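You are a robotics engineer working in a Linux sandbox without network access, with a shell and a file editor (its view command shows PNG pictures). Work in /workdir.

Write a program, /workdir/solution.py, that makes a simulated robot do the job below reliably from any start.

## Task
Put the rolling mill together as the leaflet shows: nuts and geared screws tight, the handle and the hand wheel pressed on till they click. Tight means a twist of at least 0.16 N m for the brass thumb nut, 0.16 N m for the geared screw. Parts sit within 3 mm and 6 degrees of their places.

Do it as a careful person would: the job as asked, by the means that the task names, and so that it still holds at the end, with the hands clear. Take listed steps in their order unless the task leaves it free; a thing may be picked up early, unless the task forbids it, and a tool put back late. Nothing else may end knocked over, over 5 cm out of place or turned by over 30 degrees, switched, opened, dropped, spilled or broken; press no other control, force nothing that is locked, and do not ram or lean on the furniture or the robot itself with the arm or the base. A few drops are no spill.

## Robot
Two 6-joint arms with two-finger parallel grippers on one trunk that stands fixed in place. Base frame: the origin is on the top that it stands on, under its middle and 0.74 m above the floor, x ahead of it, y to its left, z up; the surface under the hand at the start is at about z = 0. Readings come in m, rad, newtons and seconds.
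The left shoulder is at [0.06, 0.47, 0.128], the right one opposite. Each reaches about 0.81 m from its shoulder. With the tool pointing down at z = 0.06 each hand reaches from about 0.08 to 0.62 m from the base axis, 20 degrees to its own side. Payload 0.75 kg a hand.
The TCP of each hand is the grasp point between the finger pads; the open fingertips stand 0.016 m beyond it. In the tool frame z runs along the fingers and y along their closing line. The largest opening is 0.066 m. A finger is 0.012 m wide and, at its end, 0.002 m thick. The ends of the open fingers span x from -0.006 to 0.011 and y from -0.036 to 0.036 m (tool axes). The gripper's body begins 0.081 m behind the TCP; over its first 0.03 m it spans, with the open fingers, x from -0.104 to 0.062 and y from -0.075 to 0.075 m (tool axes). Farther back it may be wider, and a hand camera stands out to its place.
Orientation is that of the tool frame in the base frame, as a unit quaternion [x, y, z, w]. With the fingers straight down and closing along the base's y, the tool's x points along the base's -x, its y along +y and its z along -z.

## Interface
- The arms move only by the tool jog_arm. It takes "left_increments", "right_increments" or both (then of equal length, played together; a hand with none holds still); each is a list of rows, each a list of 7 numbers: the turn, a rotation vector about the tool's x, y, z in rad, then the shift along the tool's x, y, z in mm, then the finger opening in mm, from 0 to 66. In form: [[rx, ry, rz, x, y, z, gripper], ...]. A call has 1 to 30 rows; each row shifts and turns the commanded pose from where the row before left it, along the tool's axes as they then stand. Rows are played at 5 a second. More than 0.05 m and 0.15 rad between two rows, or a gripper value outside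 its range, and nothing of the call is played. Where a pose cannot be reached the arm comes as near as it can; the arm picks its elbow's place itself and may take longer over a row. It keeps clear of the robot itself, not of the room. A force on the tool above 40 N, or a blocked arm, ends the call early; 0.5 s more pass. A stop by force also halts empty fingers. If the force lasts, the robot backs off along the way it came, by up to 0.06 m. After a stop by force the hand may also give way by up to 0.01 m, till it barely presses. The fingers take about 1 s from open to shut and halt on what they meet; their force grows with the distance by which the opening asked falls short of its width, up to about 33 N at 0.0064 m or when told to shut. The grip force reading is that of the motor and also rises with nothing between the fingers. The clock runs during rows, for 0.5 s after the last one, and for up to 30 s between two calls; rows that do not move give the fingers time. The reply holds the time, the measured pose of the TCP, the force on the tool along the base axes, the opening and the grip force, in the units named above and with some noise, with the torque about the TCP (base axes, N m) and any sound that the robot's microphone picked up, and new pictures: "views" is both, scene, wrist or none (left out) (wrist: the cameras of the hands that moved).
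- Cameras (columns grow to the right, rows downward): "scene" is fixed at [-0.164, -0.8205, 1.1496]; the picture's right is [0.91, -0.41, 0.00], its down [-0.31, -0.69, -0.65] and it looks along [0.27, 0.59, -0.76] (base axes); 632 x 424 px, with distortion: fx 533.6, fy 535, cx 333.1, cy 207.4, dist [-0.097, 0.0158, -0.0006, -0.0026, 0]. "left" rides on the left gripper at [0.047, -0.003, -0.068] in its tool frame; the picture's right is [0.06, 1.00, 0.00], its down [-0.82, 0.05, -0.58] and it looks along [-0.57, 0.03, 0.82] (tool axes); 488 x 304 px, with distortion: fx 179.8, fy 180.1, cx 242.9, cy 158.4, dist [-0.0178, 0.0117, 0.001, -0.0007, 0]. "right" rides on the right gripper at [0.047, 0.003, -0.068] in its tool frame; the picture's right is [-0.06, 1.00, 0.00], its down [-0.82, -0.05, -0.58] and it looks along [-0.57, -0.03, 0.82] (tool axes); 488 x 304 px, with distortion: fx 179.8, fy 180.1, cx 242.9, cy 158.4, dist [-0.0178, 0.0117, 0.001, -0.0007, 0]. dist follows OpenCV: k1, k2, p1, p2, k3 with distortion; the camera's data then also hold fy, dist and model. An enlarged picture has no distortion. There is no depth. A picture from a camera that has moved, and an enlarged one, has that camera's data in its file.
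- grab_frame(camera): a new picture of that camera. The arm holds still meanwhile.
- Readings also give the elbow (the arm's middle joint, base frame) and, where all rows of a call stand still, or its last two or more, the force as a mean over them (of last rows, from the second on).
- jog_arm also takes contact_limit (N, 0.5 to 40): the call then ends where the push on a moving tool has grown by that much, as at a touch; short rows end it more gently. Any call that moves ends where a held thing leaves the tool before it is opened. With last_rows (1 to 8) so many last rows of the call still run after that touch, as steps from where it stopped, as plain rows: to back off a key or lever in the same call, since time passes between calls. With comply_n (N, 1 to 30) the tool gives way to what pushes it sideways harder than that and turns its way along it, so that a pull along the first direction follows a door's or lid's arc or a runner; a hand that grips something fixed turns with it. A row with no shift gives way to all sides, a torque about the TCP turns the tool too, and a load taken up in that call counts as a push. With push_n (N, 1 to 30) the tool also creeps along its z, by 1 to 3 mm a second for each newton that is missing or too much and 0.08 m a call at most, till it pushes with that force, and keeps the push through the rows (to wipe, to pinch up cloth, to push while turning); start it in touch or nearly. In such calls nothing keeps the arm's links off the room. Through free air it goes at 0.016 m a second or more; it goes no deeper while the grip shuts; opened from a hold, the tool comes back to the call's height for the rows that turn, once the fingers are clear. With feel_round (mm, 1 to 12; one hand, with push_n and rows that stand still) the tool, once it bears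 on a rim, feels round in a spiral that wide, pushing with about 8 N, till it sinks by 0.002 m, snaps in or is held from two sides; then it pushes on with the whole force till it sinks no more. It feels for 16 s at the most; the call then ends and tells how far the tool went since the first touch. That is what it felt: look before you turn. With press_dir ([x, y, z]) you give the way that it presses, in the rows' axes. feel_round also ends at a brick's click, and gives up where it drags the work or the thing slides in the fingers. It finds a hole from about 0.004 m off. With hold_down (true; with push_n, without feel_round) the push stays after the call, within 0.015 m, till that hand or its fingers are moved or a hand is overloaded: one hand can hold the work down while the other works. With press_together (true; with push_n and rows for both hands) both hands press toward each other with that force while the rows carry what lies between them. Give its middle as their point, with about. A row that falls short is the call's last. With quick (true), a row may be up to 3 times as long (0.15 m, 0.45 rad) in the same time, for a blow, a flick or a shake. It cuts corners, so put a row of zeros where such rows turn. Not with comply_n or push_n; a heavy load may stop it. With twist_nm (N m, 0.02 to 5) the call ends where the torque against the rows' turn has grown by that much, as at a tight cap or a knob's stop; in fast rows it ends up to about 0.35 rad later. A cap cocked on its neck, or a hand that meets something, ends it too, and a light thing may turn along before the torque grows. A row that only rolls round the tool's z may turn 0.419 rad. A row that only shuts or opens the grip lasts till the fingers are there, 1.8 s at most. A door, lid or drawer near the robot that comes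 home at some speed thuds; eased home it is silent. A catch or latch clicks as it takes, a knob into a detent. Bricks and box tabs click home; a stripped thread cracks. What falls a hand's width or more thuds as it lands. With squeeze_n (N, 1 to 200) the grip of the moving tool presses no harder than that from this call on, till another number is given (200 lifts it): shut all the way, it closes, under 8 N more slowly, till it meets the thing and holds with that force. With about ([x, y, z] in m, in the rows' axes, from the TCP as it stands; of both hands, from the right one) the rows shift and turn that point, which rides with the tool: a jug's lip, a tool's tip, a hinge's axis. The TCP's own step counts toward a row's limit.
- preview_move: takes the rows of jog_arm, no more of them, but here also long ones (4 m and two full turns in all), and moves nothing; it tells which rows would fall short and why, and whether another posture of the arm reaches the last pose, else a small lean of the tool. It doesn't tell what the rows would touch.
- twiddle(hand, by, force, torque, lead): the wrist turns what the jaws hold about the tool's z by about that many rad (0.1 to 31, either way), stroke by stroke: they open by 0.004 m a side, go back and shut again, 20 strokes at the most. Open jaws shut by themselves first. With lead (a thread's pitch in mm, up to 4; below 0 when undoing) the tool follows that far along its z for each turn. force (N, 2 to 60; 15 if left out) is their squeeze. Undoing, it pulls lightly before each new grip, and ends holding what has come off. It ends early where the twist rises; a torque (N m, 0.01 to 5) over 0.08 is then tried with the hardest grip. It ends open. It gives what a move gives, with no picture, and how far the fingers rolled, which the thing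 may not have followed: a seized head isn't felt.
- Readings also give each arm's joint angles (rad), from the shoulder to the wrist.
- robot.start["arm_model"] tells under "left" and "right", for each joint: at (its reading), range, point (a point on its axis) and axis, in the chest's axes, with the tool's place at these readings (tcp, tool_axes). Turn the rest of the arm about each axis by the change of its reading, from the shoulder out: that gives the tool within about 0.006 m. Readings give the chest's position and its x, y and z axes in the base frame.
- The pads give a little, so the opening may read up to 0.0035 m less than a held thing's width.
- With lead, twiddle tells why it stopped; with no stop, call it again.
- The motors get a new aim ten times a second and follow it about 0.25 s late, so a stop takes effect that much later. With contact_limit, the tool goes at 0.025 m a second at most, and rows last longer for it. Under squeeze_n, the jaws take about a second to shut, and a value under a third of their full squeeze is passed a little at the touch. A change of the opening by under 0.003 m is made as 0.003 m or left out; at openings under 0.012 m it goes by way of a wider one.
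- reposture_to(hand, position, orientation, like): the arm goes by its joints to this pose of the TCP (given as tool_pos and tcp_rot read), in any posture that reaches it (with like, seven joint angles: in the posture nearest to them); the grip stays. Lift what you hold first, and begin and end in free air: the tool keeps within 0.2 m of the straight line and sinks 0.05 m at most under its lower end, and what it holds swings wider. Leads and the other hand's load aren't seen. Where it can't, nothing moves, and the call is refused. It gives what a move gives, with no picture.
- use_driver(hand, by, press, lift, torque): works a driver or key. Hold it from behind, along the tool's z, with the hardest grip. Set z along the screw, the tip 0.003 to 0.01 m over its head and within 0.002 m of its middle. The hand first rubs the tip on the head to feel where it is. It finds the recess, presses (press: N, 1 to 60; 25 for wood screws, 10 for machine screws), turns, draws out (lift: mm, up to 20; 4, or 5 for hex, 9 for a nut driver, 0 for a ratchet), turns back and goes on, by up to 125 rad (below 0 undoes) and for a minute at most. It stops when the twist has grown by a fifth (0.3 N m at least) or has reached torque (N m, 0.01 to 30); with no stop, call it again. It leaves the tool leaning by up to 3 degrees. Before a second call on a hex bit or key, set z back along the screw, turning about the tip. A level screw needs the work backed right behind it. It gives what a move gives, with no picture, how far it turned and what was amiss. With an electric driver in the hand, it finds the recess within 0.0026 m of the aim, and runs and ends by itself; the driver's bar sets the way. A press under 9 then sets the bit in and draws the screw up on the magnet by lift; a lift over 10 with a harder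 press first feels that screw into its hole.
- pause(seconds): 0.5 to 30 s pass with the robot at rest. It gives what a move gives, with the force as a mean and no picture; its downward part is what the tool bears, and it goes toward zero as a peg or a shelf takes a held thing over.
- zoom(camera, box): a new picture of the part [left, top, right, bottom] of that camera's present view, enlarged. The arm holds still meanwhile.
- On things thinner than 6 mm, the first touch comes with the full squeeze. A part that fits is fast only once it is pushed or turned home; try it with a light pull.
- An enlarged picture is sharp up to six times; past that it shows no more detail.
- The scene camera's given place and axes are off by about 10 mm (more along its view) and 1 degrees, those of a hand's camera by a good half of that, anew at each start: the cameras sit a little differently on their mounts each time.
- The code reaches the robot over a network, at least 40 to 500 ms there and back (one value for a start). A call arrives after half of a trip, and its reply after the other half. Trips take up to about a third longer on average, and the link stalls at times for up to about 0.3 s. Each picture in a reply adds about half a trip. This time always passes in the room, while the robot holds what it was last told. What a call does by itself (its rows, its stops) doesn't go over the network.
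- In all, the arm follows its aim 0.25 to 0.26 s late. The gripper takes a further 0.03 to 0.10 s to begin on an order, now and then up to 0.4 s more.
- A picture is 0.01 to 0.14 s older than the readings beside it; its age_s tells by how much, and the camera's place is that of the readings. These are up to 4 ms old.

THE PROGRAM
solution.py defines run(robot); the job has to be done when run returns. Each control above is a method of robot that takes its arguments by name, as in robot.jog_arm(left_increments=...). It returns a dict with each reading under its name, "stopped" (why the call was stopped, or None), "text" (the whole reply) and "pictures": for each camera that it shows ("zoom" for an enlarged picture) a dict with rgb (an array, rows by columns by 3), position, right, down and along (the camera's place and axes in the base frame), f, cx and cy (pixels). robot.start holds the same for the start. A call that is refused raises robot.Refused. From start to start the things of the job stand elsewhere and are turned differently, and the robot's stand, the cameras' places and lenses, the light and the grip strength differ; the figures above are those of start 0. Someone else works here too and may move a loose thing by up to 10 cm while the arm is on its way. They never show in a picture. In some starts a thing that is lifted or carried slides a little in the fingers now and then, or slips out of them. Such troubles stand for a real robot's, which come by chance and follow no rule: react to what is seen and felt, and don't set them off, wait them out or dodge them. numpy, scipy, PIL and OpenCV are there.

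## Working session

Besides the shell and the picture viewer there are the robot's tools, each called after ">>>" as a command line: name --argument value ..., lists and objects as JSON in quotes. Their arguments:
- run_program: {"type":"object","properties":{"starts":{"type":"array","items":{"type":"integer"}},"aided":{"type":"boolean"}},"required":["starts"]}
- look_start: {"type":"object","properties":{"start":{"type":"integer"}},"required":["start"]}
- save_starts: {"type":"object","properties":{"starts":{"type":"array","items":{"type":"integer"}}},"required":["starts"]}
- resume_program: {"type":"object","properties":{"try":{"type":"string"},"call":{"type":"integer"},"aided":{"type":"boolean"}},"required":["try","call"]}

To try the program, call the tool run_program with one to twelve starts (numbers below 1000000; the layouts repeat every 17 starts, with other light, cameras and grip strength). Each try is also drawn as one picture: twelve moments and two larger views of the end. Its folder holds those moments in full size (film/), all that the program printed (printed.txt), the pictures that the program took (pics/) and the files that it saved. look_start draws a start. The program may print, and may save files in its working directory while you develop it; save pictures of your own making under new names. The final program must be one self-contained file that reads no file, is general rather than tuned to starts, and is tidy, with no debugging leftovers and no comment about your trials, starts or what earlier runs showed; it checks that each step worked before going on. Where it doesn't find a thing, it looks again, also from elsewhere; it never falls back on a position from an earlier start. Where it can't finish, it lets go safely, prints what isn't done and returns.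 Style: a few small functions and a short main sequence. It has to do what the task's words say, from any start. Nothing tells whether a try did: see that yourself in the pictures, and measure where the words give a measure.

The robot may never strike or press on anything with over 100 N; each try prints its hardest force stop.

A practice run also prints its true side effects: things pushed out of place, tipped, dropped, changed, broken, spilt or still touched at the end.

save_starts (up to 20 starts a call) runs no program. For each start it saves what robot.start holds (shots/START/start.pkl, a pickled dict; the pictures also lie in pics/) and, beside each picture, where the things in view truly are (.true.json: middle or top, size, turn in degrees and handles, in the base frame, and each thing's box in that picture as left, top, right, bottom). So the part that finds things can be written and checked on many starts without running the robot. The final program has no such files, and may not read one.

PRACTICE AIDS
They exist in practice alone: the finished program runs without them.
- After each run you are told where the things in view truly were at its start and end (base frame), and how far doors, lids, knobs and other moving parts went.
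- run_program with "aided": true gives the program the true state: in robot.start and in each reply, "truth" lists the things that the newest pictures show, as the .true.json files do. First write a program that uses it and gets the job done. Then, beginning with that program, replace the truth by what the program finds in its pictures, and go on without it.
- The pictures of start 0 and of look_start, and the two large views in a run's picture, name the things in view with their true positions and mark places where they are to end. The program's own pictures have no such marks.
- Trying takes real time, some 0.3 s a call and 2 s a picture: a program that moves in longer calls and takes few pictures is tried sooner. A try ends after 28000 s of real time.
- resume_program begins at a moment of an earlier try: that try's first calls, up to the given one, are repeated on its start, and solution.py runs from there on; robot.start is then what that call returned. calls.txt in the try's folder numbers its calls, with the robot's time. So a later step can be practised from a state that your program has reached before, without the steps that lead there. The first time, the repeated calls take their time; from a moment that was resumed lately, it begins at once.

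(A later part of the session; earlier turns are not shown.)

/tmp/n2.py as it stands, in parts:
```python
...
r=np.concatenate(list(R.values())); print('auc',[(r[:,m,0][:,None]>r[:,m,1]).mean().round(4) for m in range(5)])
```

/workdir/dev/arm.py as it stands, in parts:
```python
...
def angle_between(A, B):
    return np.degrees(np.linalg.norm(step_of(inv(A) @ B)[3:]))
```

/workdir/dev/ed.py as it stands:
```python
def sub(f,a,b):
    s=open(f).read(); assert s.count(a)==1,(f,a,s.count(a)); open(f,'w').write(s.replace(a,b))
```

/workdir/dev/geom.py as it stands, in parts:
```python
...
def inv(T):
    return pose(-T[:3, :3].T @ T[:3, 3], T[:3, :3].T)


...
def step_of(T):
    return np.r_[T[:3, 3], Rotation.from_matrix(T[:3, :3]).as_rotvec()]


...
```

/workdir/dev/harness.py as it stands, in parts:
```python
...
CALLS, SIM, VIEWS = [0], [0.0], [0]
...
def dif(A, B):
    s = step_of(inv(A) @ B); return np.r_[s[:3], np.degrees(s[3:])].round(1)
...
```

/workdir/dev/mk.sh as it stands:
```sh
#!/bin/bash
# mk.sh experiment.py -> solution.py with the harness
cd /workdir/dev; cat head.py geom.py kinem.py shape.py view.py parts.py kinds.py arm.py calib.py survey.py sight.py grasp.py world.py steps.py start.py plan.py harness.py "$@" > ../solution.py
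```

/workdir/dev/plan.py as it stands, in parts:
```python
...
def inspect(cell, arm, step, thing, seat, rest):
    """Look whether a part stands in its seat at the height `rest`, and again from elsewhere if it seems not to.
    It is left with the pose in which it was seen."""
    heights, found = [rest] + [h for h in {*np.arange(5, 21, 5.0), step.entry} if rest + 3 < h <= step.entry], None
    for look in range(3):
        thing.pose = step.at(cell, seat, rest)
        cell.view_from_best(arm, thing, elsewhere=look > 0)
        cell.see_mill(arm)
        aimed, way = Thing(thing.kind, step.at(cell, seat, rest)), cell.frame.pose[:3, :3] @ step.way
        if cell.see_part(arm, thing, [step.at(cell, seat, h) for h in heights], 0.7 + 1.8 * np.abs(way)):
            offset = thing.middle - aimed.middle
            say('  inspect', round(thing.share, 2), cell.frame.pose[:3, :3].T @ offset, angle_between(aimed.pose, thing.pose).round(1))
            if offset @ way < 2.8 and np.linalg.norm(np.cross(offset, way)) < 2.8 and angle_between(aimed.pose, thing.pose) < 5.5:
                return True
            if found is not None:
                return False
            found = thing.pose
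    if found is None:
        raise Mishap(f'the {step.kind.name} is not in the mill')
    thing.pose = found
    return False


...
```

```bash
cd /workdir/dev; cat survey.py calib.py harness.py x4.py
```

```text
# ---------------------------------------------------------------- finding things in pictures from above

class Survey:
    """The edges of several pictures, laid over each other at any height above the table. Rows run along x.
    What the `hiding` things cover is left out, and so are the edges of the `explained` ones."""
    CORNER, CELL, SIZE = np.array([-60.0, -640.0]), 2.0, (400, 660)

    def __init__(self, views, hiding, explained=()):
        self.layers, self.levels = [], {}
        for view in views:
            ground = apply(inv(view.camera), self.grid(2))
            pixels = view.project(ground).astype(np.float32)
            flat = View(dict(rgb=cv2.remap(view.rgb, pixels, None, cv2.INTER_LINEAR, borderMode=cv2.BORDER_REFLECT), f=1, cx=0, cy=0))
            coarse = apply(inv(view.camera), self.grid(0.25))
            free = view.shows(coarse)
            for shape, seen in view.blockers(hiding):
                free[free] = ~shape.hides(apply(inv(seen), coarse[free]), inv(seen)[:3, 3])
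            free = cv2.resize(cv2.erode(free.astype(np.float32), np.ones((3, 3))), self.SIZE[::-1])
            eye, unknown = view.camera[:3, 3], np.ones(self.SIZE, np.float32)
            for thing in explained:
                points = apply(thing.pose, view.edges(thing.kind.look, inv(view.camera) @ thing.pose, most=1000)[0]) - eye
                cells = ((eye - points * eye[2] / points[:, 2:])[:, :2] - self.CORNER) / self.CELL
                unknown[tuple(np.clip(cells, 0, np.array(self.SIZE) - 1).astype(int).T)] = 0
            free *= cv2.erode(unknown, np.ones((3, 3)))
            maps = np.dstack([*flat.edge_maps(2, floor=40.0), np.ones(self.SIZE)]) * free[..., None]
            self.layers.append((eye, np.split((255 * maps).astype(np.uint8), 3, axis=2)))

    @classmethod
    def grid(cls, fine=1):
        """Points of the table top, `fine` of them to a cell."""
        x, y = (cls.CORNER[k] + (np.arange(int(cls.SIZE[k] * fine)) + 0.5) * cls.CELL / fine for k in (0, 1))
        return np.dstack(np.broadcast_arrays(x[:, None], y[None, :], 0.0))

    def level(self, z):
        if z not in self.levels:
            total = np.zeros((*self.SIZE, 9), np.uint16)
            for eye, maps in self.layers:
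                k, (row, column) = 1 - z / eye[2], (eye[:2] - self.CORNER) / self.CELL - 0.5
                M = np.array([[k, 0, column * (1 - k)], [0, k, row * (1 - k)]])
                total += np.dstack([cv2.warpAffine(np.ascontiguousarray(part), M, self.SIZE[::-1]) for part in maps])
            count = total[..., 8:] / np.float32(255)
            self.levels[z] = np.ascontiguousarray(np.moveaxis(((total[..., :8] + 4) / (count + 0.15)).astype(np.uint8), 2, 0))
        return self.levels[z]

    def score(self, points, tangents):
        """For each cell, how well these edges are met when they are shifted there: those along their main direction
        and those across it, so that a long line counts for little."""
        totals, (n, m) = np.zeros((2, *self.SIZE), np.uint16), self.SIZE
        angles = np.arctan2(tangents[:, 1], -tangents[:, 0])
        across = np.cos(2 * angles - np.angle(np.exp(2j * angles).sum())) < 0
        across = across.astype(int) if across.mean() > 0.05 else np.arange(len(angles)) % 2
        for (i, j, z), way, k in zip(np.round(points / [self.CELL, self.CELL, 4]).astype(int), np.round(angles * 8 / np.pi).astype(int), across):
            totals[k, max(0, -i):n - max(0, i), max(0, -j):m - max(0, j)] += \
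                self.level(4 * z)[way % 8, max(0, i):n - max(0, -i), max(0, j):m - max(0, -j)]
        return cv2.sqrt(cv2.multiply(*totals, scale=1 / np.prod(np.bincount(across, minlength=2) + 1) / 255 ** 2, dtype=cv2.CV_32F))

    def propose(self, kind, rest, count, free, headings, raised=None, most=60):
        """(score, pose) for the likeliest places of a kind in one rest, over the free cells; `raised` marks those on a board."""
        shape, eye = kind.rough, 5000 * rest[2, :3]
        points, tangents = shape.outline(eye)
        keep = np.flatnonzero(~shape.hides(points, eye) & (shape.depth(points + 2.5 * rest[2, :3]) < -0.4) &
                              (np.abs(tangents @ rest[2, :3]) < 0.6) & (apply(rest, points)[:, 2] < 120))
        keep = keep[np.linspace(0, len(keep) - 1, min(most, len(keep))).astype(int)]
        best, which, poses = np.zeros(self.SIZE, np.float32), np.zeros(self.SIZE, np.uint16), []
        for heading, z in itertools.product(headings, (0,) if raised is None else (0, BOARD)):
            poses.append(shift(z=z) @ spin(Z, heading) @ rest)
            score = self.score(apply(poses[-1], points[keep]), tangents[keep] @ poses[-1][:3, :3].T)
            better = (score > best) if raised is None else (score > best) & (raised == (z > 0))
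            np.copyto(best, score, where=better)
            np.copyto(which, len(poses) - 1, where=better)
        best *= free
        apart = 13 if kind in PARTS else 101
        peaks = np.argwhere((best == cv2.dilate(best, np.ones((apart, apart)))) & (best > 0.12))
        peaks = peaks[np.argsort(-best[tuple(peaks.T)])[:count]]
        return [(best[i, j], shift(*self.CORNER + (np.array([i, j]) + 0.5) * self.CELL) @ poses[which[i, j]]) for i, j in peaks]


def lying(kind, T, mm, degrees):
    """The covariance, in the thing's axes, of a pose that is this unsure along and about the table's axes."""
    return carry(spread(mm, degrees), inv(T) @ pose(apply(T, kind.shape.ball[0])))


def weigh(kind, T, covariance, views, hiding, most=4, reach=6):
    """Fit a thing to the views that show it best. It keeps the share of its edges that they all bear out, and the evidence."""
    thing, shown = Thing(kind, T), []
    for view in views:
        seen = inv(view.camera) @ T
        if view.shows(apply(seen, kind.shape.skin[::4])).mean() > 0.2:
            others = view.blockers(hiding)
            shown.append((len(view.edges(kind.look, seen, others, 5000)[0]) * kind.look.pitch + 1, view, inv(view.camera), others))
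    shown = sorted(shown, key=lambda each: -each[0])[:most]
    if sum(view.has_colour(kind, back @ T, others) for _, view, back, others in shown) < max(len(shown) / 3, 1):
        return thing
    for allowed, reaches in ((covariance, (reach, reach * 0.6, 2.5)), (lying(kind, T, 1.0, 1.0), (2.5, 2.5))):
        T, stiff, pull, shares = thing.pose, np.linalg.inv(allowed), np.zeros(6), []
        for _, view, back, others in shown:
            got, info, share = view.fit(kind.look, back @ T, allowed, others, reaches)
            weight = share ** 2 * np.linalg.inv(np.linalg.inv(info + 1e-6 * np.eye(6)) + lying(kind, T, 1.0, 0.4))
            stiff, pull = stiff + weight, pull + weight @ step_of(inv(back @ T) @ got)
            shares.append(share)
        thing.pose = T @ nudge(np.linalg.solve(stiff, pull))
        thing.share = np.average(shares, weights=[each[0] ** 2 * (share + 0.01) for each, share in zip(shown, shares)])
        thing.evidence = (thing.share - 0.42) * np.sqrt(shown[0][0])
        if thing.share < 0.42:
            break
    return thing


def on_board(boards, points):
    return np.any([(np.abs(apply(inv(board.pose), points)[..., :2]) < 135).all(-1) for board in boards], axis=0)


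def settled(kind, T, boards):
    """(pose, covariance) for the ways in which a thing may rest about there: flat, or leaning on a board's edge."""
    middle = apply(T, kind.shape.ball[0])
    flat = shift(z=BOARD * on_board(boards, middle) - apply(T, kind.shape.points)[:, 2].min()) @ T
    ways = [(flat, lying(kind, flat, (3, 3, 0.8), (1, 1, 6)))]
    for board in boards:
        local = apply(inv(board.pose), middle)
        axis = int(abs(local[1]) > abs(local[0]))
        if -4 < abs(local[axis]) - 135 < 0.8 * kind.shape.ball[1] and abs(local[1 - axis]) < 150:
            along = np.cross(Z, board.pose[:3, axis] * np.sign(local[axis]))
            for lean in (12, 20, 28):
                T = pose(middle) @ spin(along, lean) @ pose(-middle) @ flat
                T = shift(z=-apply(T, kind.shape.points)[:, 2].min()) @ T
                ways.append((T, lying(kind, T, (3, 3, 1.5), (4, 4, 6))))
    return [(T @ spin(Z, phase), covariance) for T, covariance in ways for phase in kind.phases]


def clash(part, other):
    """Whether a part would take up the same room as another thing."""
    T, shape = inv(other.pose) @ part.pose, part.kind.shape
    return other.kind.shape.depth(apply(T, 0.7 * shape.skin + 0.3 * shape.ball[0])).max() > 0.5 or other.kind.shape.gap(shape, T) < -4


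def find_fixtures(views, frame):
    """The two boards, the leaflet, and the y of the wall's foot."""
    survey, found = Survey(views, [frame]), []
    x, y, _ = np.moveaxis(survey.grid(), 2, 0)
    for kind, free, turn in ((ROLLER_BOARD, abs(y) < 520, 180), (PARTS_BOARD, abs(y) < 520, 180), (LEAFLET, (x > 450) & (abs(y) < 250), 21)):
        poses = survey.propose(kind, kind.rests[0], 4, free, np.arange(-turn, turn, 1.5), most=200)
        found.append(max((weigh(kind, T, lying(kind, T, (3, 3, 0.5), (0.3, 0.3, 1.5)), views, [frame], 5) for _, T in poses),
                         key=lambda thing: thing.evidence))
    line = (survey.level(0)[0] * (y > 560))[(x[:, 0] > 200) & (x[:, 0] < 640)].mean(0) / 255
    return found, y[0, line.argmax()] if line.max() > 0.15 else NEAREST_WALL


def coloured(kind, proposals, views, hiding):
    """The proposed poses, the likeliest first and twenty at most for one spot, at which the views show the kind's colour."""
    spots, sights = np.zeros((0, 2)), [(view, inv(view.camera), view.blockers(hiding)) for view in views]
    for _, T in sorted(proposals, key=lambda each: -each[0]):
        middle = apply(T, kind.shape.ball[0])[:2]
        if (np.linalg.norm(spots - middle, axis=1) < 20).sum() < 20:
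            spots = np.vstack([spots, middle])
            if sum(view.has_colour(kind, back @ T, others) for view, back, others in sights) > (len(views) > 4):
                yield T


def propped(kind, T, things):
    """The pose, raised till the part no longer sinks into any of the things."""
    near = [thing for thing in things if thing.kind.shape.gap(kind.shape, inv(thing.pose) @ T, 1) < 0]
    return next((shift(z=z) @ T for z in range(0, 21, 2)
                 if all(thing.kind.shape.gap(kind.shape, inv(thing.pose) @ shift(z=z) @ T, 1) > -2.5 for thing in near)), T)


class Finder:
    """Finds the wanted parts (a list of kinds) among the known things. Where a sighting has come to nothing before,
    it has to be the clearer."""

    def __init__(self, views, wanted, known, boards, doubted):
        self.views, self.wanted, self.known, self.boards, self.doubted, self.found = views, list(wanted), known, boards, doubted, []
        self.tall = [thing for thing in known if thing.kind in (FRAME, LEAFLET, GUARD, ROBOT, WALL)]

    def take(self, candidates, solid, least=0.52):
        for thing in sorted(candidates, key=lambda each: -each.evidence):
            doubts = sum(other.kind is thing.kind and np.linalg.norm(other.middle - thing.middle) < 12 for other in self.doubted)
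            if thing.share > least + 0.09 * doubts and thing.kind in self.wanted and not any(clash(thing, other) for other in solid + self.found):
                self.wanted.remove(thing.kind)
                self.found.append(thing)

    def free(self):
        """The cells of a survey that lie on the table and over which no part is known."""
        x, y, _ = np.moveaxis(Survey.grid(), 2, 0)
        free = ((x < 660) & (y > -545) & (y < NEAREST_WALL + 20)).astype(np.uint8)
        for thing in self.known + self.found:
            if thing.kind in PARTS:
                cells = (apply(thing.pose, thing.kind.shape.skin)[:, :2] - Survey.CORNER) / Survey.CELL
                cv2.fillConvexPoly(free, cv2.convexHull(cells[:, ::-1].astype(np.int32)), 0)
        return free

    def in_holders(self):
        places = [(kind, board.pose @ place @ spin(Z, phase)) for board in self.boards for holder, kind, place in HOLDERS
                  if holder is board.kind and kind in self.wanted for phase in kind.phases]
        self.take([weigh(kind, T, lying(kind, T, (2, 2, 1), 2), self.views, self.tall) for kind, T in places],
                  [thing for thing in self.known if thing not in self.boards])

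    def at_rest(self):
        """Parts that lie level, or lean on a board's edge."""
        survey = Survey(self.views, self.tall)
        raised = on_board(self.boards, survey.grid())
        for family in ([BRIDGE], [GUARD], [PLAIN, GROOVED], [SHORT, TALL, GEAR], [BLACK, SCREW, HANDLE, WHEEL], [TABLE], [NUT], [WASHER]):
            candidates, free = [], self.free()
            for kind in (kind for kind in family if kind in self.wanted):
                for usual, rest in zip([1, 0, 0, 0], kind.rests):
                    proposals = survey.propose(kind, rest, 30, free, kind.headings(rest, 10), raised)
                    for T in itertools.islice(coloured(kind, proposals, self.views, self.tall), 5 if usual else 3):
                        for twin in twins(kind) if usual else (kind,):
                            for way in settled(twin, T, self.boards):
                                candidates.append(weigh(twin, *way, self.views, self.tall))
                                candidates[-1].evidence *= 1 if usual else 0.75
            self.take(candidates, self.known, 0.58)
        self.found = [self.tilted(thing) for thing in self.found]

    def tilted(self, thing):
        """A part that fits only roughly, or the same one leaning a little if that fits much better."""
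        kind, middle, others = thing.kind, pose(thing.middle), [other for other in self.known + self.found if other is not thing]
        if thing.share > 0.75 or kind in (PLAIN, GROOVED):
            return thing
        poses = [middle @ spin(spin(Z, way)[:3, 0], 16) @ inv(middle) @ thing.pose for way in range(0, 360, 45)]
        poses = [propped(kind, shift(z=-apply(T, kind.shape.points)[:, 2].min()) @ T, others) for T in poses]
        best = self.fitted(kind, poses, 2)[0]
        say('tilted', kind.name, thing.middle.round(), round(thing.share, 2), round(best.share, 2), round(angle(best.pose[:3, 2], Z)))
        return best if best.share > thing.share + 0.09 else thing

    def fitted(self, kind, poses, count):
        """Parts fitted from the best few of these rough poses, the best first."""
        rough = sorted((weigh(kind, T, lying(kind, T, 3, 7), self.views, self.tall, reach=8) for T in poses), key=lambda each: -each.evidence)
        return sorted((weigh(kind, thing.pose @ spin(Z, phase), lying(kind, thing.pose, 2, 4), self.views, self.tall)
                       for thing in rough[:count] for phase in kind.phases), key=lambda each: -each.evidence)

    def any_way_up(self):
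        """Parts that lie on the frame or are propped up on anything."""
        things, hiding = self.known + self.found, [thing for thing in self.tall if thing.kind is not FRAME]
        survey = Survey(self.views, hiding, [thing for thing in things if thing not in hiding])
        for kind in dict.fromkeys(self.wanted):
            free = self.free()
            proposals = [each for rest in kind.leanings() for each in survey.propose(kind, shift(z=4) @ rest, 12, free, kind.headings(rest, 15), most=40)]
            poses = [propped(kind, shift(z=-4) @ T, things) for T in itertools.islice(coloured(kind, proposals, self.views, self.tall), 100)]
            rough = self.fitted(kind, poses, 5)
            self.take(rough, self.known, 0.56)
            say('odd', kind.name, [(t.middle.round().tolist(), round(float(t.share), 2), round(angle(t.pose[:3, 2], Z))) for t in rough[:5]])


def find_parts(*arguments):
    finder = Finder(*arguments)
    for stage in (finder.in_holders, finder.at_rest, finder.any_way_up):
        if finder.wanted:
            stage()
    return finder.found


# ---------------------------------------------------------------- calibration on the fingers and on the mill's frame

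def spread(mm, degrees):
    """The covariance of a step; each argument is one number or three."""
    return np.diag(np.r_[np.broadcast_to(mm, 3), np.radians(np.broadcast_to(degrees, 3))] ** 2.0)


def carry(covariance, T):
    """The covariance of a step that is given in other axes, which stand at T in the present ones."""
    A = np.zeros((6, 6))
    A[:3, :3] = A[3:, 3:] = T[:3, :3]
    A[:3, 3:] = np.cross(T[:3, 3], T[:3, :3], axis=0)
    return A @ covariance @ A.T


class Calibration:
    """A Kalman filter over both arms' errors and the frame's place (x, y, heading)."""

    def __init__(self, arms):
        self.arms, self.state = arms, np.zeros(27)
        arm = np.r_[np.radians([1.5, 0.8, 0.8, 3, 2, 3.5]), 5, 5, 9, np.radians([0.6, 0.6, 0.6])]
        self.covariance = np.diag(np.r_[arm, arm, 100, 100, 1] ** 2)

    def block(self, arm):
        return slice(0, 12) if arm.side == 1 else slice(12, 24)

    @property
    def frame(self):
        return shift(*self.state[24:26]) @ spin(Z, np.degrees(self.state[26]))

    def begin(self, frame):
        self.state[24:] = *frame[:2, 3], np.arctan2(frame[1, 0], frame[0, 0])

    def predict(self, arm, state, on_frame):
        """How the camera would see the frame, or else the hand."""
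        errors = state[self.block(arm)]
        seen = inv(MOUNTS[arm.side] @ nudge(errors[6:]))
        if on_frame:
            seen = seen @ inv(forward(arm.q + errors[:6], arm.side)[0]) @ shift(*state[24:26]) @ spin(Z, np.degrees(state[26]))
        return seen

    def slope(self, arm, state, on_frame):
        back = inv(self.predict(arm, state, on_frame))
        D = np.array([back @ self.predict(arm, state + 1e-5 * e, on_frame) for e in np.eye(27)])
        return np.c_[D[:, :3, 3], D[:, 2, 1], D[:, 0, 2], D[:, 1, 0]].T / 1e-5

    def expect(self, arm, on_frame):
        """The pose in which the camera should see it, and the covariance of that."""
        seen, H = self.predict(arm, self.state, on_frame), self.slope(arm, self.state, on_frame)
        return seen, H @ self.covariance @ H.T + self.noise(seen, on_frame)

    def noise(self, seen, on_frame):
        return carry(spread(0.5, 0.12) if on_frame else spread(0.1, 0.03), inv(seen))

    def learn(self, arm, seen, info, on_frame):
        noise = np.linalg.inv(2 * info + 1e-6 * np.eye(6)) + self.noise(seen, on_frame)
        state = self.state
        for _ in range(3):
            H = self.slope(arm, state, on_frame)
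            gain = self.covariance @ H.T @ np.linalg.inv(H @ self.covariance @ H.T + noise)
            state = self.state + gain @ (step_of(inv(self.predict(arm, state, on_frame)) @ seen) + H @ (state - self.state))
        self.state, self.covariance = state, self.covariance - gain @ H @ self.covariance
        for each in self.arms:
            each.errors = state[self.block(each)]


def match(view, shape, poses, reach, others=(), scale=None):
    """Slide the shape over the picture from each of the poses; (score, pose) for each, the best first."""
    found = []
    for seen in poses:
        points, tangents = view.edges(shape, seen, others, most=80)
        if len(points) >= 12:
            scale = scale or max(1, int(np.ptp(view.project(apply(seen, points)), axis=0).max() / 55))
            found.append(view.slide(points, tangents, seen, reach, scale))
    return sorted(found, key=lambda each: -each[0])


def calibrate_camera(calibration, arm):
    """Find where the camera sits from pictures of the fingers at two openings."""
    for opening in (OPEN, 30.0):
        arm.grip(opening, rest=2)
        view, fingers = arm.zoom([124, 76, 364, 226]), finger_shape(arm.width)
        fingers.solids = []
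        seen, covariance = calibration.expect(arm, False)
        poses = [shift(z=z) @ seen for z in range(-24, 25, 3)] if opening == OPEN else [seen]
        fits = [view.fit(fingers, start, covariance, reaches=(12, 8, 4, 2.5), prior=seen)
                for _, start in match(view, fingers, poses, 90 if opening == OPEN else 6, scale=3)[:4]]
        seen, info, share = max(fits, key=lambda fit: fit[2])
        if share > 0.5:
            calibration.learn(arm, seen, info, False)
    arm.opening = OPEN


def look_poses(arm, point, distance, headings=range(-180, 180, 15), slopes=(0, 15, 30, 45), row=75):
    """Reachable tool poses from which the point shows above the fingers, the view leaning by one of the slopes."""
    ray = arm.mount[:3, :3] @ unit([0, (row - 158) / 180, 1])
    hand = spin(Y, np.degrees(np.arctan2(-ray[0], ray[2]))) @ pose(-arm.mount[:3, 3] - distance * ray)
    poses = np.array([pose(point) @ spin(Z, heading) @ spin(Y, -slope) @ DOWN @ hand for slope in slopes for heading in headings])
    return poses[arm.reaches(poses)]


import pickle, time, os, re, glob
np.set_printoptions(precision=2, suppress=True, linewidth=200)
OUT = open('out.txt', 'w', buffering=1)
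CALLS, SIM, VIEWS = [0], [0.0], [0]
def say(*a): print(f'[{CALLS[0]} {SIM[0]:.0f}s v{VIEWS[0]}]', *a, file=OUT)
def dif(A, B):
    s = step_of(inv(A) @ B); return np.r_[s[:3], np.degrees(s[3:])].round(1)
START = int((re.findall(r'start(\d+)', os.getcwd()) or [os.environ.get('START', 0)])[0])
JOGS = open('jogs.pkl', 'wb')
class Proxy:
    def __init__(s, robot): s.robot, s.start, s.Refused = robot, robot.start, robot.Refused
    def __getattr__(s, name):
        def call(**k):
            r = getattr(s.robot, name)(**k); CALLS[0] += 1
            SIM[0] = r.get('time', SIM[0])
            if name != 'zoom': pickle.dump((CALLS[0], name, k, {a: b for a, b in r.items() if a not in ('pictures', 'truth')}), JOGS); JOGS.flush()
            if r.get('stopped') or name not in ('jog_arm', 'zoom') or 'push_n' in k or 'sound' in r:
                say('   >', name, ' '.join(l for l in r['text'].split('\n') if not re.match(r'(time|left_|right_|chest|(left|right) joints allow)', l))[:420])
            return r
        return call
os.makedirs('views', exist_ok=True)
LAST = []
def flush_view():
    for v, n in LAST:
        im = (255 * (v.rgb / 255) ** 0.7).astype(np.uint8); im = cv2.resize(im, None, fx=1.5, fy=1.5, interpolation=cv2.INTER_CUBIC)
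        for k, (name, shape, seen, share, others) in enumerate(v.drawn):
            P, _ = v.edges(shape, seen, others, 500)
            for u in v.project(apply(seen, P)): cv2.circle(im, tuple(int(round(((a + .5) * 1.5 - .5) * 16)) for a in u), 13, (0, 255, 0), -1, cv2.LINE_AA, 4)
            cv2.putText(im, f'{n} {name} {share:.2f}', (4, 16 + 16 * k), 0, .5, (255, 0, 255), 1, cv2.LINE_AA)
        if not v.drawn: cv2.putText(im, f'{n}', (4, 16), 0, .5, (255, 0, 255), 1, cv2.LINE_AA)
        cv2.imwrite(f'views/{n:03d}.jpg', im[..., ::-1])
        pickle.dump(dict(png=cv2.imencode('.png', v.rgb)[1], f=v.f, cx=v.centre[0], cy=v.centre[1], q=v.q, errors=v.errors, side=v.arm.side, width=v.width,
                         drawn=[(d[0], d[2], d[3]) for d in v.drawn], world=v.world), open(f'views/{n:03d}.pkl', 'wb'))
    LAST.clear()
CELL = []
def world_of(cell): return [(t.kind.name, t.pose, t.seat, t.grip) for t in cell.things]
_zoom = Arm.zoom
def _logzoom(self, box):
    flush_view(); v = _zoom(self, box); VIEWS[0] += 1
    v.drawn, v.errors, v.world = [], self.errors.copy(), world_of(CELL[0]) if CELL else None
    LAST.append((v, VIEWS[0])); return v
Arm.zoom = _logzoom
_track = track
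def track(view, kind, seen, covariance, others, reach):
    r = _track(view, kind, seen, covariance, others, reach)
    view.drawn.append((kind.name, kind.look, r[0], r[2], others)); return r
_recognise = recognise
def recognise(view, kinds, middle, hiding, *a, **k):
    t = _recognise(view, kinds, middle, hiding, *a, **k); view.drawn.clear()
    if t: view.drawn.append(('? ' + t.kind.name, t.kind.look, inv(view.camera) @ t.pose, t.share, view.blockers(hiding)))
    return t
KK = {k.name: k for k in PARTS + (FRAME, LEAFLET, ROLLER_BOARD, PARTS_BOARD, ROBOT, UNSEEN, WALL)}
def checkpoint(cell, name):
    pickle.dump(dict(calls=CALLS[0], state=cell.calibration.state, cov=cell.calibration.covariance, world=world_of(cell),
                     arms=[(a.slack, a.opening, a.parked, a.held and cell.things.index(a.held)) for a in cell.arms]), open(f'cp_{name}.pkl', 'wb'))
    say('checkpoint', name)
def restore(robot, path=None, fresh=False):
    path = path and sorted(glob.glob(f'/workdir/runs/{path[0]}_start{START}/cp_{path[1]}.pkl'))[-1]
    cell = Cell(Proxy(robot)); CELL.append(cell); cal = cell.calibration
    if path:
        c = pickle.load(open(path, 'rb')); CALLS[0] = 0 if fresh else c['calls']; cell.things = []
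        for name, T, seat, grip in c['world']:
            cell.things.append(Thing(KK[name], T)); cell.things[-1].seat, cell.things[-1].grip = seat, grip
        for a, (slack, opening, parked, held) in zip(cell.arms, c['arms']): a.slack, a.opening, a.parked, a.held = slack, opening, parked, held and cell.things[held]
        for a in cell.arms:
            a.hold = a.width
            if fresh: a.slack, a.parked, a.opening = np.zeros(6), False, OPEN
        if cell.things[1].kind is not WALL: cell.things.insert(1, Thing(WALL, shift(y=590 if START in (4, 8) else 640)))
        cell.place_wall(cell.things[1].pose[1, 3])
    else:
        start_up(cell); checkpoint(cell, 'start'); return cell
    cal.state, cal.covariance = c['state'], c['cov']
    for a in cell.arms: a.errors = cal.state[cal.block(a)]
    cell.frame = [t for t in cell.things if t.kind is FRAME][0]; cell.boards = [t for t in cell.things if t.kind in (ROLLER_BOARD, PARTS_BOARD)]
    cell.rebuild_mill()
    return cell


def work(cell, which):
    try:
        for k in which:
            t0 = time.process_time()
            n = sum(t.seat is not None for t in cell.things); say('STEP', k)
            if not install(cell, STEPS[k]):
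                say('FAILED', k)
                if n == sum(t.seat is not None for t in cell.things): break
            checkpoint(cell, k); say('cpu', round(time.process_time() - t0, 1))
    except Exception as e:
        import traceback; say(traceback.format_exc()[-900:])
        say('MISHAP', e); checkpoint(cell, 'mishap'); cell.arms[0].zoom([0, 0, 488, 304]); cell.arms[1].zoom([0, 0, 488, 304])
    finally:
        flush_view()




def run(robot):
    try:
        cell = restore(robot)
        work(cell, range(20))
        for arm in cell.arms: cell.park(arm)
        say('END', cell.arms[0].bumps, cell.arms[1].bumps)
    except Exception:
        import traceback; say(traceback.format_exc()[-900:]); flush_view()
```

```bash
cd /workdir/dev; cat dry.py mock.py; export OMP_NUM_THREADS=1 OPENBLAS_NUM_THREADS=1; ./mk.sh x4.py; (timeout 500 python dry.py 3 2>&1 | tail -30)
```

```text
"""dry.py START [words]: mock run from the saved survey world (no startup)."""
import sys,os,pickle,glob,numpy as np
os.makedirs('/tmp/dry',exist_ok=True); os.chdir('/tmp/dry'); n=os.environ['START']=sys.argv[1]
sys.path.insert(0,'/workdir/dev'); from mock import Mock
G={}; exec(compile(open('/workdir/solution.py').read(),'solution.py','exec'),G)
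G['Arm'].softness=lambda s,q:np.zeros((2,6))
_t=G['_track']; G['_track']=lambda v,k,seen,*a:(lambda r:(seen,r[1],0.8))(_t(v,k,seen,*a))
def rec(view,kinds,b,*a,**k):
    t=G['Thing'](b.kind,b.pose); t.share=.8; return t
G['_recognise']=rec
_p=G['lift']
def lift(cell,carry): M.width=carry.grasp.width; return _p(cell,carry)
G['lift']=lift
W=[G['Thing'](G['KK'][a],b) for a,b,_ in pickle.load(open(f'/workdir/dev/world{n}.pkl','rb'))]
def find_frame(cell): cell.calibration.begin(W[0].pose); return cell.arms[0]
G['find_frame']=find_frame; G['find_fixtures']=lambda *a:(W[1:4],640.); _fp=G['find_parts']
G['find_parts']=lambda *a:W[4:] if len(a[1])>19 else []
M=Mock(G,int(n))
try: G['run'](M)
finally: print('\n'.join(l[:200] for l in open('out.txt').read().split('\n') if any(w in l for w in sys.argv[2:] or ['PLAN','FAIL','MISHAP','no plan'])))
"""Kinematic stand-in for the robot, to catch plain programming errors."""
import pickle, numpy as np
class Mock:
    Refused=RuntimeError
    def __init__(s,G,n=0):
        s.G=G; s.start=pickle.load(open(f'/workdir/shots/{n}/start.pkl','rb')); s.r=dict(s.start); s.calls=0
    def jog_arm(s,**k):
        G=s.G; s.calls+=1; r=dict(s.r); r['stopped']=None; r['text']=''
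        for name,side in (('left',1),('right',-1)):
            rows=k.get(name+'_increments')
            if not rows: continue
            assert len(rows)<=30
            T=G['pose'](1000*np.array(r[name+'_tool_pos']),G['Rotation'].from_quat(r[name+'_tcp_rot']).as_matrix())
            for w in rows:
                assert np.linalg.norm(w[3:6])<=50 and (np.linalg.norm(w[:3])<=.15 or np.linalg.norm(w[:2])+np.linalg.norm(w[3:6])==0 and abs(w[2])<.419) and 0<=w[6]<=66,w
                T=T@G['nudge'](np.r_[w[3:6],w[:3]])
            q=G['backward'](T,side)[0]
            r[name+'_tool_pos']=T[:3,3]/1000; r[name+'_tcp_rot']=G['Rotation'].from_matrix(T[:3,:3]).as_quat()
            r[name+'_joint angles']=np.insert(q,2,0); r[name+'_grip_width']=(w[6] or getattr(s,'width',0))/1000
        s.r=r; return r
    def zoom(s,camera,box):
        k=488/(box[2]-box[0]); rgb=np.random.randint(100,110,(308,488,3)).astype(np.uint8); rgb[140:160,230:260]=(20,40,120)
        return dict(pictures=dict(zoom=dict(rgb=rgb,f=180*k,cx=(243-box[0])*k,cy=(158-box[1])*k)))
[81 0s v38] PLAN short bearing [144.  56.  11.] left 0.9 w 29.2 tilt 7 8 drop 14.0 direct
[104 0s v47] PLAN short bearing [169. -26.  11.] right 0.4 w 29.2 tilt 7 8 drop 14.0 direct
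[129 0s v56] PLAN plain roller [377. 287.  32.] left 0.9 w 32 tilt 8 8 drop 0.0 direct
[153 0s v65] PLAN tall bearing [387. 467.  15.] left 5.8 w 44 tilt 45 45 drop 0.0 [125. 285.   0.]
[169 0s v69] PLAN tall bearing [125. 285.  17.] left 0.8 w 29.2 tilt 0 0 drop 0.0 direct
[192 0s v78] PLAN tall bearing [601. 385.  18.] left 0.8 w 29.2 tilt 8 8 drop 0.0 direct
[214 0s v87] PLAN grooved roller [439. 300.  32.] left 0.0 w 32 tilt 1 0 drop 0.0 direct
[237 0s v96] PLAN pressure block [375. 436.  22.] left 6.1 w 29.2 tilt 37 53 drop 8.0 direct
[261 0s v105] no plan pressure block [660. -24.  15.] 90
[366 0s v155] FAILED 7
```

```bash
cd /workdir/dev; cat tp2.py lib.py; ls /tmp/det; ls ../shots; ls ../runs | tail -30
```

```text
from lib import *
def plans(c,which=range(20),W=0):
    for i in which:
        s=STEPS[i]; t=time.time(); th=[x for x in c.loose() if x.kind is s.kind]
        if not th: print('  missing',s.kind.name); continue
        th=min(th,key=lambda e:np.linalg.norm(e.middle-apply(c.frame.pose,s.seat[:3,3]))); txt=f'  {i} {s.kind.name:15s} {th.middle.round()}'; worst=0
        for k in range(3):
            tg=s.place(c,th); p=plan(Place(c,th,th.pose),tg)
            if not p: txt+=' NONE'; worst=99; break
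            txt+=f' | {p.arm.name[0]} c{p.cost:.1f} w{p.grasp.width:.0f} tilt {angle(p.take[1][:3,2],-Z):.0f}/{angle(p.put[1][:3,2],-Z):.0f} open {p.take[2]:.0f}/{p.put[2]:.0f} drop {p.put[3]:.0f}'
            worst+=p.cost
            if p.target is tg: break
            th.pose=p.target.pose; txt+=f' to {th.middle.round()}'
        if worst>W or k: print(txt,f'{time.time()-t:.1f}s')
        th.seat=s.seat; c.place_mill(c.frame.pose)
if __name__=='__main__':
  for n in map(int,sys.argv[1:]):
    c=cell_from(sorted(glob.glob(f'/workdir/runs/*_start{n}/cp_start.pkl'))[-1],n)
    if os.path.exists(f'/tmp/det/{n}_0.pkl'): c.things=[t for t in c.things if t.kind not in PARTS]+[Thing(KK[d[0]],d[1]) for d in pickle.load(open(f'/tmp/det/{n}_0.pkl','rb'))]
    print('start',n,c.frame.pose[:2,3]); plans(c,W=float(os.environ.get('W',2.5)))
import pickle, sys, json, time, os
sys.path.insert(0,'/workdir/dev')
exec(open('/workdir/dev/devlib.py').read())
for _f in ('kinem','parts','kinds','arm','calib','survey','sight','grasp','world','steps','start','plan'):
    if os.path.exists(f'/workdir/dev/{_f}.py'): exec(compile(open(f'/workdir/dev/{_f}.py').read(),_f+'.py','exec'))
class FakeRobot:
    def __init__(s,n=0): s.start=pickle.load(open(f'/workdir/shots/{n}/start.pkl','rb'))
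import glob
def rundir(n): return sorted(glob.glob(f'/workdir/runs/01[01]_start{n}' if n<15 else f'/workdir/runs/012_start{n}'))[-1]
def load(n,tags=None,d=None):
    d=d or rundir(n); L=pickle.load(open(d+'/log.pkl','rb')); st=pickle.load(open(d+'/extra.pkl','rb'))['state']
    out=[]
    for e in L:
        if tags and e['tag'] not in tags: continue
        er=st[:12] if e['side']==1 else st[12:24]
        a=Arm.__new__(Arm); a.side=e['side']; a.errors=er; a.q=e['q']; a.width=e['width']
        v=View(e['pic'],a); v.side=e['side']; v.tag=e['tag']; v.fingers=v.blockers([])[0]; out.append(v)
    return out,shift(*st[24:26])@spin(Z,np.degrees(st[26]))
def ortho(v,x,y,z,k=2,T=np.eye(4),grid=20):
    gx,gy=np.meshgrid(np.arange(x[0],x[1],1/k),np.arange(y[0],y[1],1/k),indexing='ij')
    u=v.project(apply(inv(v.camera)@T,np.dstack([gx,gy,np.full_like(gx,z)]))).astype(np.float32)
    im=cv2.remap(v.rgb,u[...,0],u[...,1],cv2.INTER_CUBIC)
    if grid:
        for a in range(int(np.ceil(x[0]/grid))*grid,int(x[1]),grid):
            cv2.putText(im,str(a),(0,int((a-x[0])*k)+4),0,.35,(255,0,255),1)
            for b in range(int(np.ceil(y[0]/grid))*grid,int(y[1]),grid): cv2.circle(im,(int((b-y[0])*k),int((a-x[0])*k)),1,(255,0,255),-1)
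        for b in range(int(np.ceil(y[0]/grid))*grid,int(y[1]),grid): cv2.putText(im,str(b),(int((b-y[0])*k)-12,9),0,.33,(255,0,255),1)
    return im
def truth(n):
    seen={}
    for f in glob.glob(f'/workdir/shots/{n}/pics/*.true.json'):
        for t in json.load(open(f))['things']: seen[t['name'],tuple(t['centre'])]=t
    return list(seen.values())
KK={k.name:k for k in PARTS+(FRAME,LEAFLET,ROLLER_BOARD,PARTS_BOARD,ROBOT,WALL,UNSEEN)}
def loadview(run,n):
    d=glob.glob(f'/workdir/runs/*{run.replace("_","_start")}')[0]; e=pickle.load(open(f'{d}/views/{n:03d}.pkl','rb'))
    a=Arm.__new__(Arm); a.side=e['side']; a.errors=e['errors']; a.q=e['q']; a.width=e['width']; a.held=None
    v=View(dict(rgb=cv2.imdecode(e['png'],1),f=e['f'],cx=e['cx'],cy=e['cy']),a); v.drawn=e['drawn']; v.things=[]
    for name,T,seat,grip in e['world'] or []:
        v.things.append(Thing(KK[name],T)); v.things[-1].seat,v.things[-1].grip=seat,grip
    return v
def cell_from(path,n=0):
    c=pickle.load(open(path,'rb')); cell=Cell(FakeRobot(n)); cell.things=[]; cal=cell.calibration
    for name,T,seat,grip in c['world']:
        cell.things.append(Thing(KK[name],T)); cell.things[-1].seat,cell.things[-1].grip=seat,grip
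    cal.state,cal.covariance=c['state'],c['cov']
    if cell.things[1].kind is not WALL: cell.things.insert(1, Thing(WALL, shift(y=590 if n in (4, 8) else 640)))
    cell.place_wall(cell.things[1].pose[1, 3])
    for a in cell.arms: a.errors=cal.state[cal.block(a)]
    cell.frame=[t for t in cell.things if t.kind is FRAME][0]; cell.boards=[t for t in cell.things if t.kind in (ROLLER_BOARD,PARTS_BOARD)]
    cell.rebuild_mill(); return cell
def say(*a): print(*a)
def dif(A, B):
    s = step_of(inv(A) @ B); return np.r_[s[:3], np.degrees(s[3:])].round(1)
0_0.pkl
10_0.pkl
10_1.pkl
10_2.pkl
11_0.pkl
11_1.pkl
11_2.pkl
12_0.pkl
12_1.pkl
12_2.pkl
13_0.pkl
14_0.pkl
15_0.pkl
16_0.pkl
1_0.pkl
1_1.pkl
1_2.pkl
2_0.pkl
2_1.pkl
2_2.pkl
3_0.pkl
3_1.pkl
3_2.pkl
4_0.pkl
5_0.pkl
5_1.pkl
5_2.pkl
6_0.pkl
6_1.pkl
6_2.pkl
8_0.pkl
8_1.pkl
8_2.pkl
0
1
10
11
12
13
14
15
16
2
3
4
5
6
7
8
9
019_start0
019_start4
019_start7
019_start9
020_start0
020_start1
020_start10
020_start11
020_start12
020_start2
020_start3
020_start5
020_start6
020_start7
020_start8
020_start9
021_start0
021_start12
021_start13
021_start14
021_start15
021_start16
021_start4
021_start5
022_start0
022_start1
022_start13
022_start14
022_start2
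022_start7
```

```bash
cd /workdir/dev; export OMP_NUM_THREADS=1 OPENBLAS_NUM_THREADS=1; (W=7 timeout 560 python tp2.py 3 4 5 6 8 9 > /tmp/a.txt 2>&1 &) ; W=7 timeout 560 python tp2.py 10 11 12 15 16 > /tmp/b.txt 2>&1; sleep 20; cat /tmp/a.txt /tmp/b.txt | cut -c1-210
```

```text
start 10 [321.5   59.63]
  1 short bearing   [184. 500.  11.] | l c0.9 w44 tilt 7/8 open 60/60 drop 0 to [110.  90.  11.] | l c0.4 w29 tilt 8/8 open 45/45 drop 14 1.2s
  18 handle          [161. -17.   8.] | r c7.9 w17 tilt 8/83 open 33/33 drop 4 0.5s
start 11 [297.43  55.24]
  4 tall bearing    [591. 292.  17.] | l c1.0 w44 tilt 15/15 open 60/60 drop 0 to [110.  60.  18.] | l c0.6 w29 tilt 0/0 open 45/45 drop 0 1.7s
  18 handle          [461. -64.   9.] | r c7.3 w17 tilt 15/75 open 33/33 drop 4 0.4s
start 12 [289.71  44.09]
Traceback (most recent call last):
  File "/workdir/dev/tp2.py", line 18, in <module>
    c=cell_from(sorted(glob.glob(f'/workdir/runs/*_start{n}/cp_start.pkl'))[-1],n)
                ~~~~~~~~~~~~~~~~~~~~~~~~~~~~~~~~~~~~~~~~~~~~~~~~~~~~~~~~~~~^^^^
IndexError: list index out of range
```

```bash
cd /workdir/dev; sleep 30; cat /tmp/a.txt | cut -c1-210; ps aux | grep tp2 | head -3; ls ../runs/021_start15 ../runs/021_start16 | head -30
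```

```text
start 3 [306.15  41.24]
  3 tall bearing    [388. 466.  15.] | l c4.7 w44 tilt 45/45 open 60/60 drop 0 to [140. 255.  18.] | l c0.8 w29 tilt 0/0 open 45/45 drop 0 1.7s
start 4 [315.93 -14.17]
  7 pressure block  [202. 480.  10.] | l c1.5 w44 tilt 0/0 open 60/60 drop 0 to [170.   0.   9.] | r c1.1 w29 tilt 0/0 open 45/45 drop 6 1.9s
  18 handle          [ 334. -455.    8.] | r c7.0 w17 tilt 15/75 open 33/33 drop 4 0.4s
start 5 [299.87  33.75]
  1 short bearing   [208. 515.  11.] | l c0.6 w44 tilt 0/0 open 60/60 drop 0 to [185. -15.  11.] | r c0.4 w29 tilt 8/8 open 45/45 drop 14 1.7s
  missing feed table
  18 handle          [ 477. -350.   18.] | r c8.4 w17 tilt 15/75 open 33/33 drop 4 0.3s
start 6 [293.73  36.32]
  0 short bearing   [198. 487.  11.] | l c0.7 w44 tilt 1/0 open 60/60 drop 0 to [125. -45.  11.] | l c0.6 w29 tilt 8/8 open 45/45 drop 14 1.0s
  missing pressure block
  18 handle          [ 152. -194.    8.] | r c7.4 w17 tilt 15/75 open 33/33 drop 4 0.4s
start 8 [299.83   3.85]
  18 handle          [ 488. -415.   13.] | r c8.5 w17 tilt 11/83 open 33/33 drop 4 0.3s
start 9 [313.26  46.39]
  18 handle          [ 377. -381.    8.] | r c10.3 w12 tilt 0/90 open 28/28 drop 4 1.7s
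agent    11808  0.0  0.0   4320  2680 ?        S    11:46   0:00 grep tp2
../runs/021_start15:
calls.txt
film
film.png
jogs.pkl
out.txt
pics
printed.txt
solution.py
views

../runs/021_start16:
calls.txt
film
film.png
jogs.pkl
out.txt
pics
printed.txt
solution.py
views
```

```bash
cd /workdir/dev; python - <<'E'
import ed
ed.sub('plan.py','''            if offset @ way < 2.8 and np.linalg.norm(np.cross(offset, way)) < 2.8 and angle_between(aimed.pose, thing.pose) < 5.5:
''','''            turn = np.degrees(np.abs(step_of(inv(aimed.pose) @ thing.pose)[3:]))
            if offset @ way < 2.8 and np.linalg.norm(np.cross(offset, way)) < 2.8 and (turn < (7, 7, 5)).all():
''')
ed.sub('plan.py',"angle_between(aimed.pose, thing.pose).round(1))","dif(aimed.pose, thing.pose)[3:])")
ed.sub('harness.py',"""            SIM[0] = r.get('time', SIM[0])
""","""            SIM[0] = r.get('time', SIM[0])
            if SIM[0] > CAP[0]: CAP[0] = 1e9; raise TimeoutError('cap')
""")
ed.sub('harness.py',"CALLS, SIM, VIEWS = [0], [0.0], [0]","CALLS, SIM, VIEWS, CAP = [0], [0.0], [0], [2800]")
E
./mk.sh x4.py; export OMP_NUM_THREADS=1 OPENBLAS_NUM_THREADS=1; (timeout 500 python dry.py 1 PLAN FAIL MISHAP Error wheel END 2>&1 | tail -22)
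```

```text
[301 0s v123] PLAN gear guard [125.  30.  48.] left 0.2 w 44 tilt 0 0 drop 0.0 direct
[324 0s v132] PLAN bridge [ 425. -175.   29.] right 0.7 w 16.1 tilt 15 15 drop 0.0 direct
[345 0s v139] PLAN washer [ 274. -216.   18.] right 2.5 w 17.6 tilt 15 15 drop 5.0 direct
[366 0s v146] PLAN washer [ 232. -215.   18.] right 1.5 w 17.6 tilt 0 0 drop 3.0 direct
[386 0s v153] PLAN thumb nut [187. -15.   7.] left 0.8 w 21.6 tilt 7 8 drop 7.5 direct
[854 0s v169] FAILED 13
[854 0s v169] PLAN thumb nut [  52. -242.    7.] right 0.8 w 21.6 tilt 0 0 drop 7.5 direct
[1321 0s v185] FAILED 14
[1321 0s v185] PLAN geared screw [172. -94.  26.] left 0.1 w 46.6 tilt 7 8 drop 9.5 direct
[1788 0s v201] FAILED 15
[1788 0s v201] PLAN geared screw [ 340. -224.   37.] right 0.1 w 46.6 tilt 1 0 drop 9.5 direct
[2255 0s v217] FAILED 16
[2255 0s v217] PLAN brass gear [ 277. -412.   15.] right 0.7 w 17.6 tilt 15 15 drop 0.0 direct
[2275 0s v224] PLAN handle [ 147. -193.    8.] right 6.9 w 17 tilt 15 75 drop 4.5 direct
[2341 0s v240] FAILED 18
[2341 0s v240] PLAN hand wheel [ 253. -322.   37.] right 1.2 w 55.6 tilt 14 25 drop 3.5 direct
[2344 0s v241]   identify hand wheel ('hand wheel', 0.8, array([0., 0., 0.]), 89)
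[2366 0s v248]   at wheel True [-0.    0.82 -0.57] [ 0.   -0.57 -0.82] [ 1.1 -0.  -1.6  0.  -0.  -0. ] [0.  0.2 0.6]
[2380 0s v251]   at wheel True [-0.    0.82 -0.57] [ 0.   -0.57 -0.82] [ 1.1  0.  -1.6 -0.  -0.  -0. ] [0.  0.2 0.6]
[2394 0s v254]   at wheel True [-0.    0.82 -0.57] [ 0.   -0.57 -0.82] [ 1.1  0.  -1.6 -0.   0.  -0. ] [0.  0.2 0.6]
[2404 0s v256] FAILED 19
[2406 0s v256] END 0 0
```

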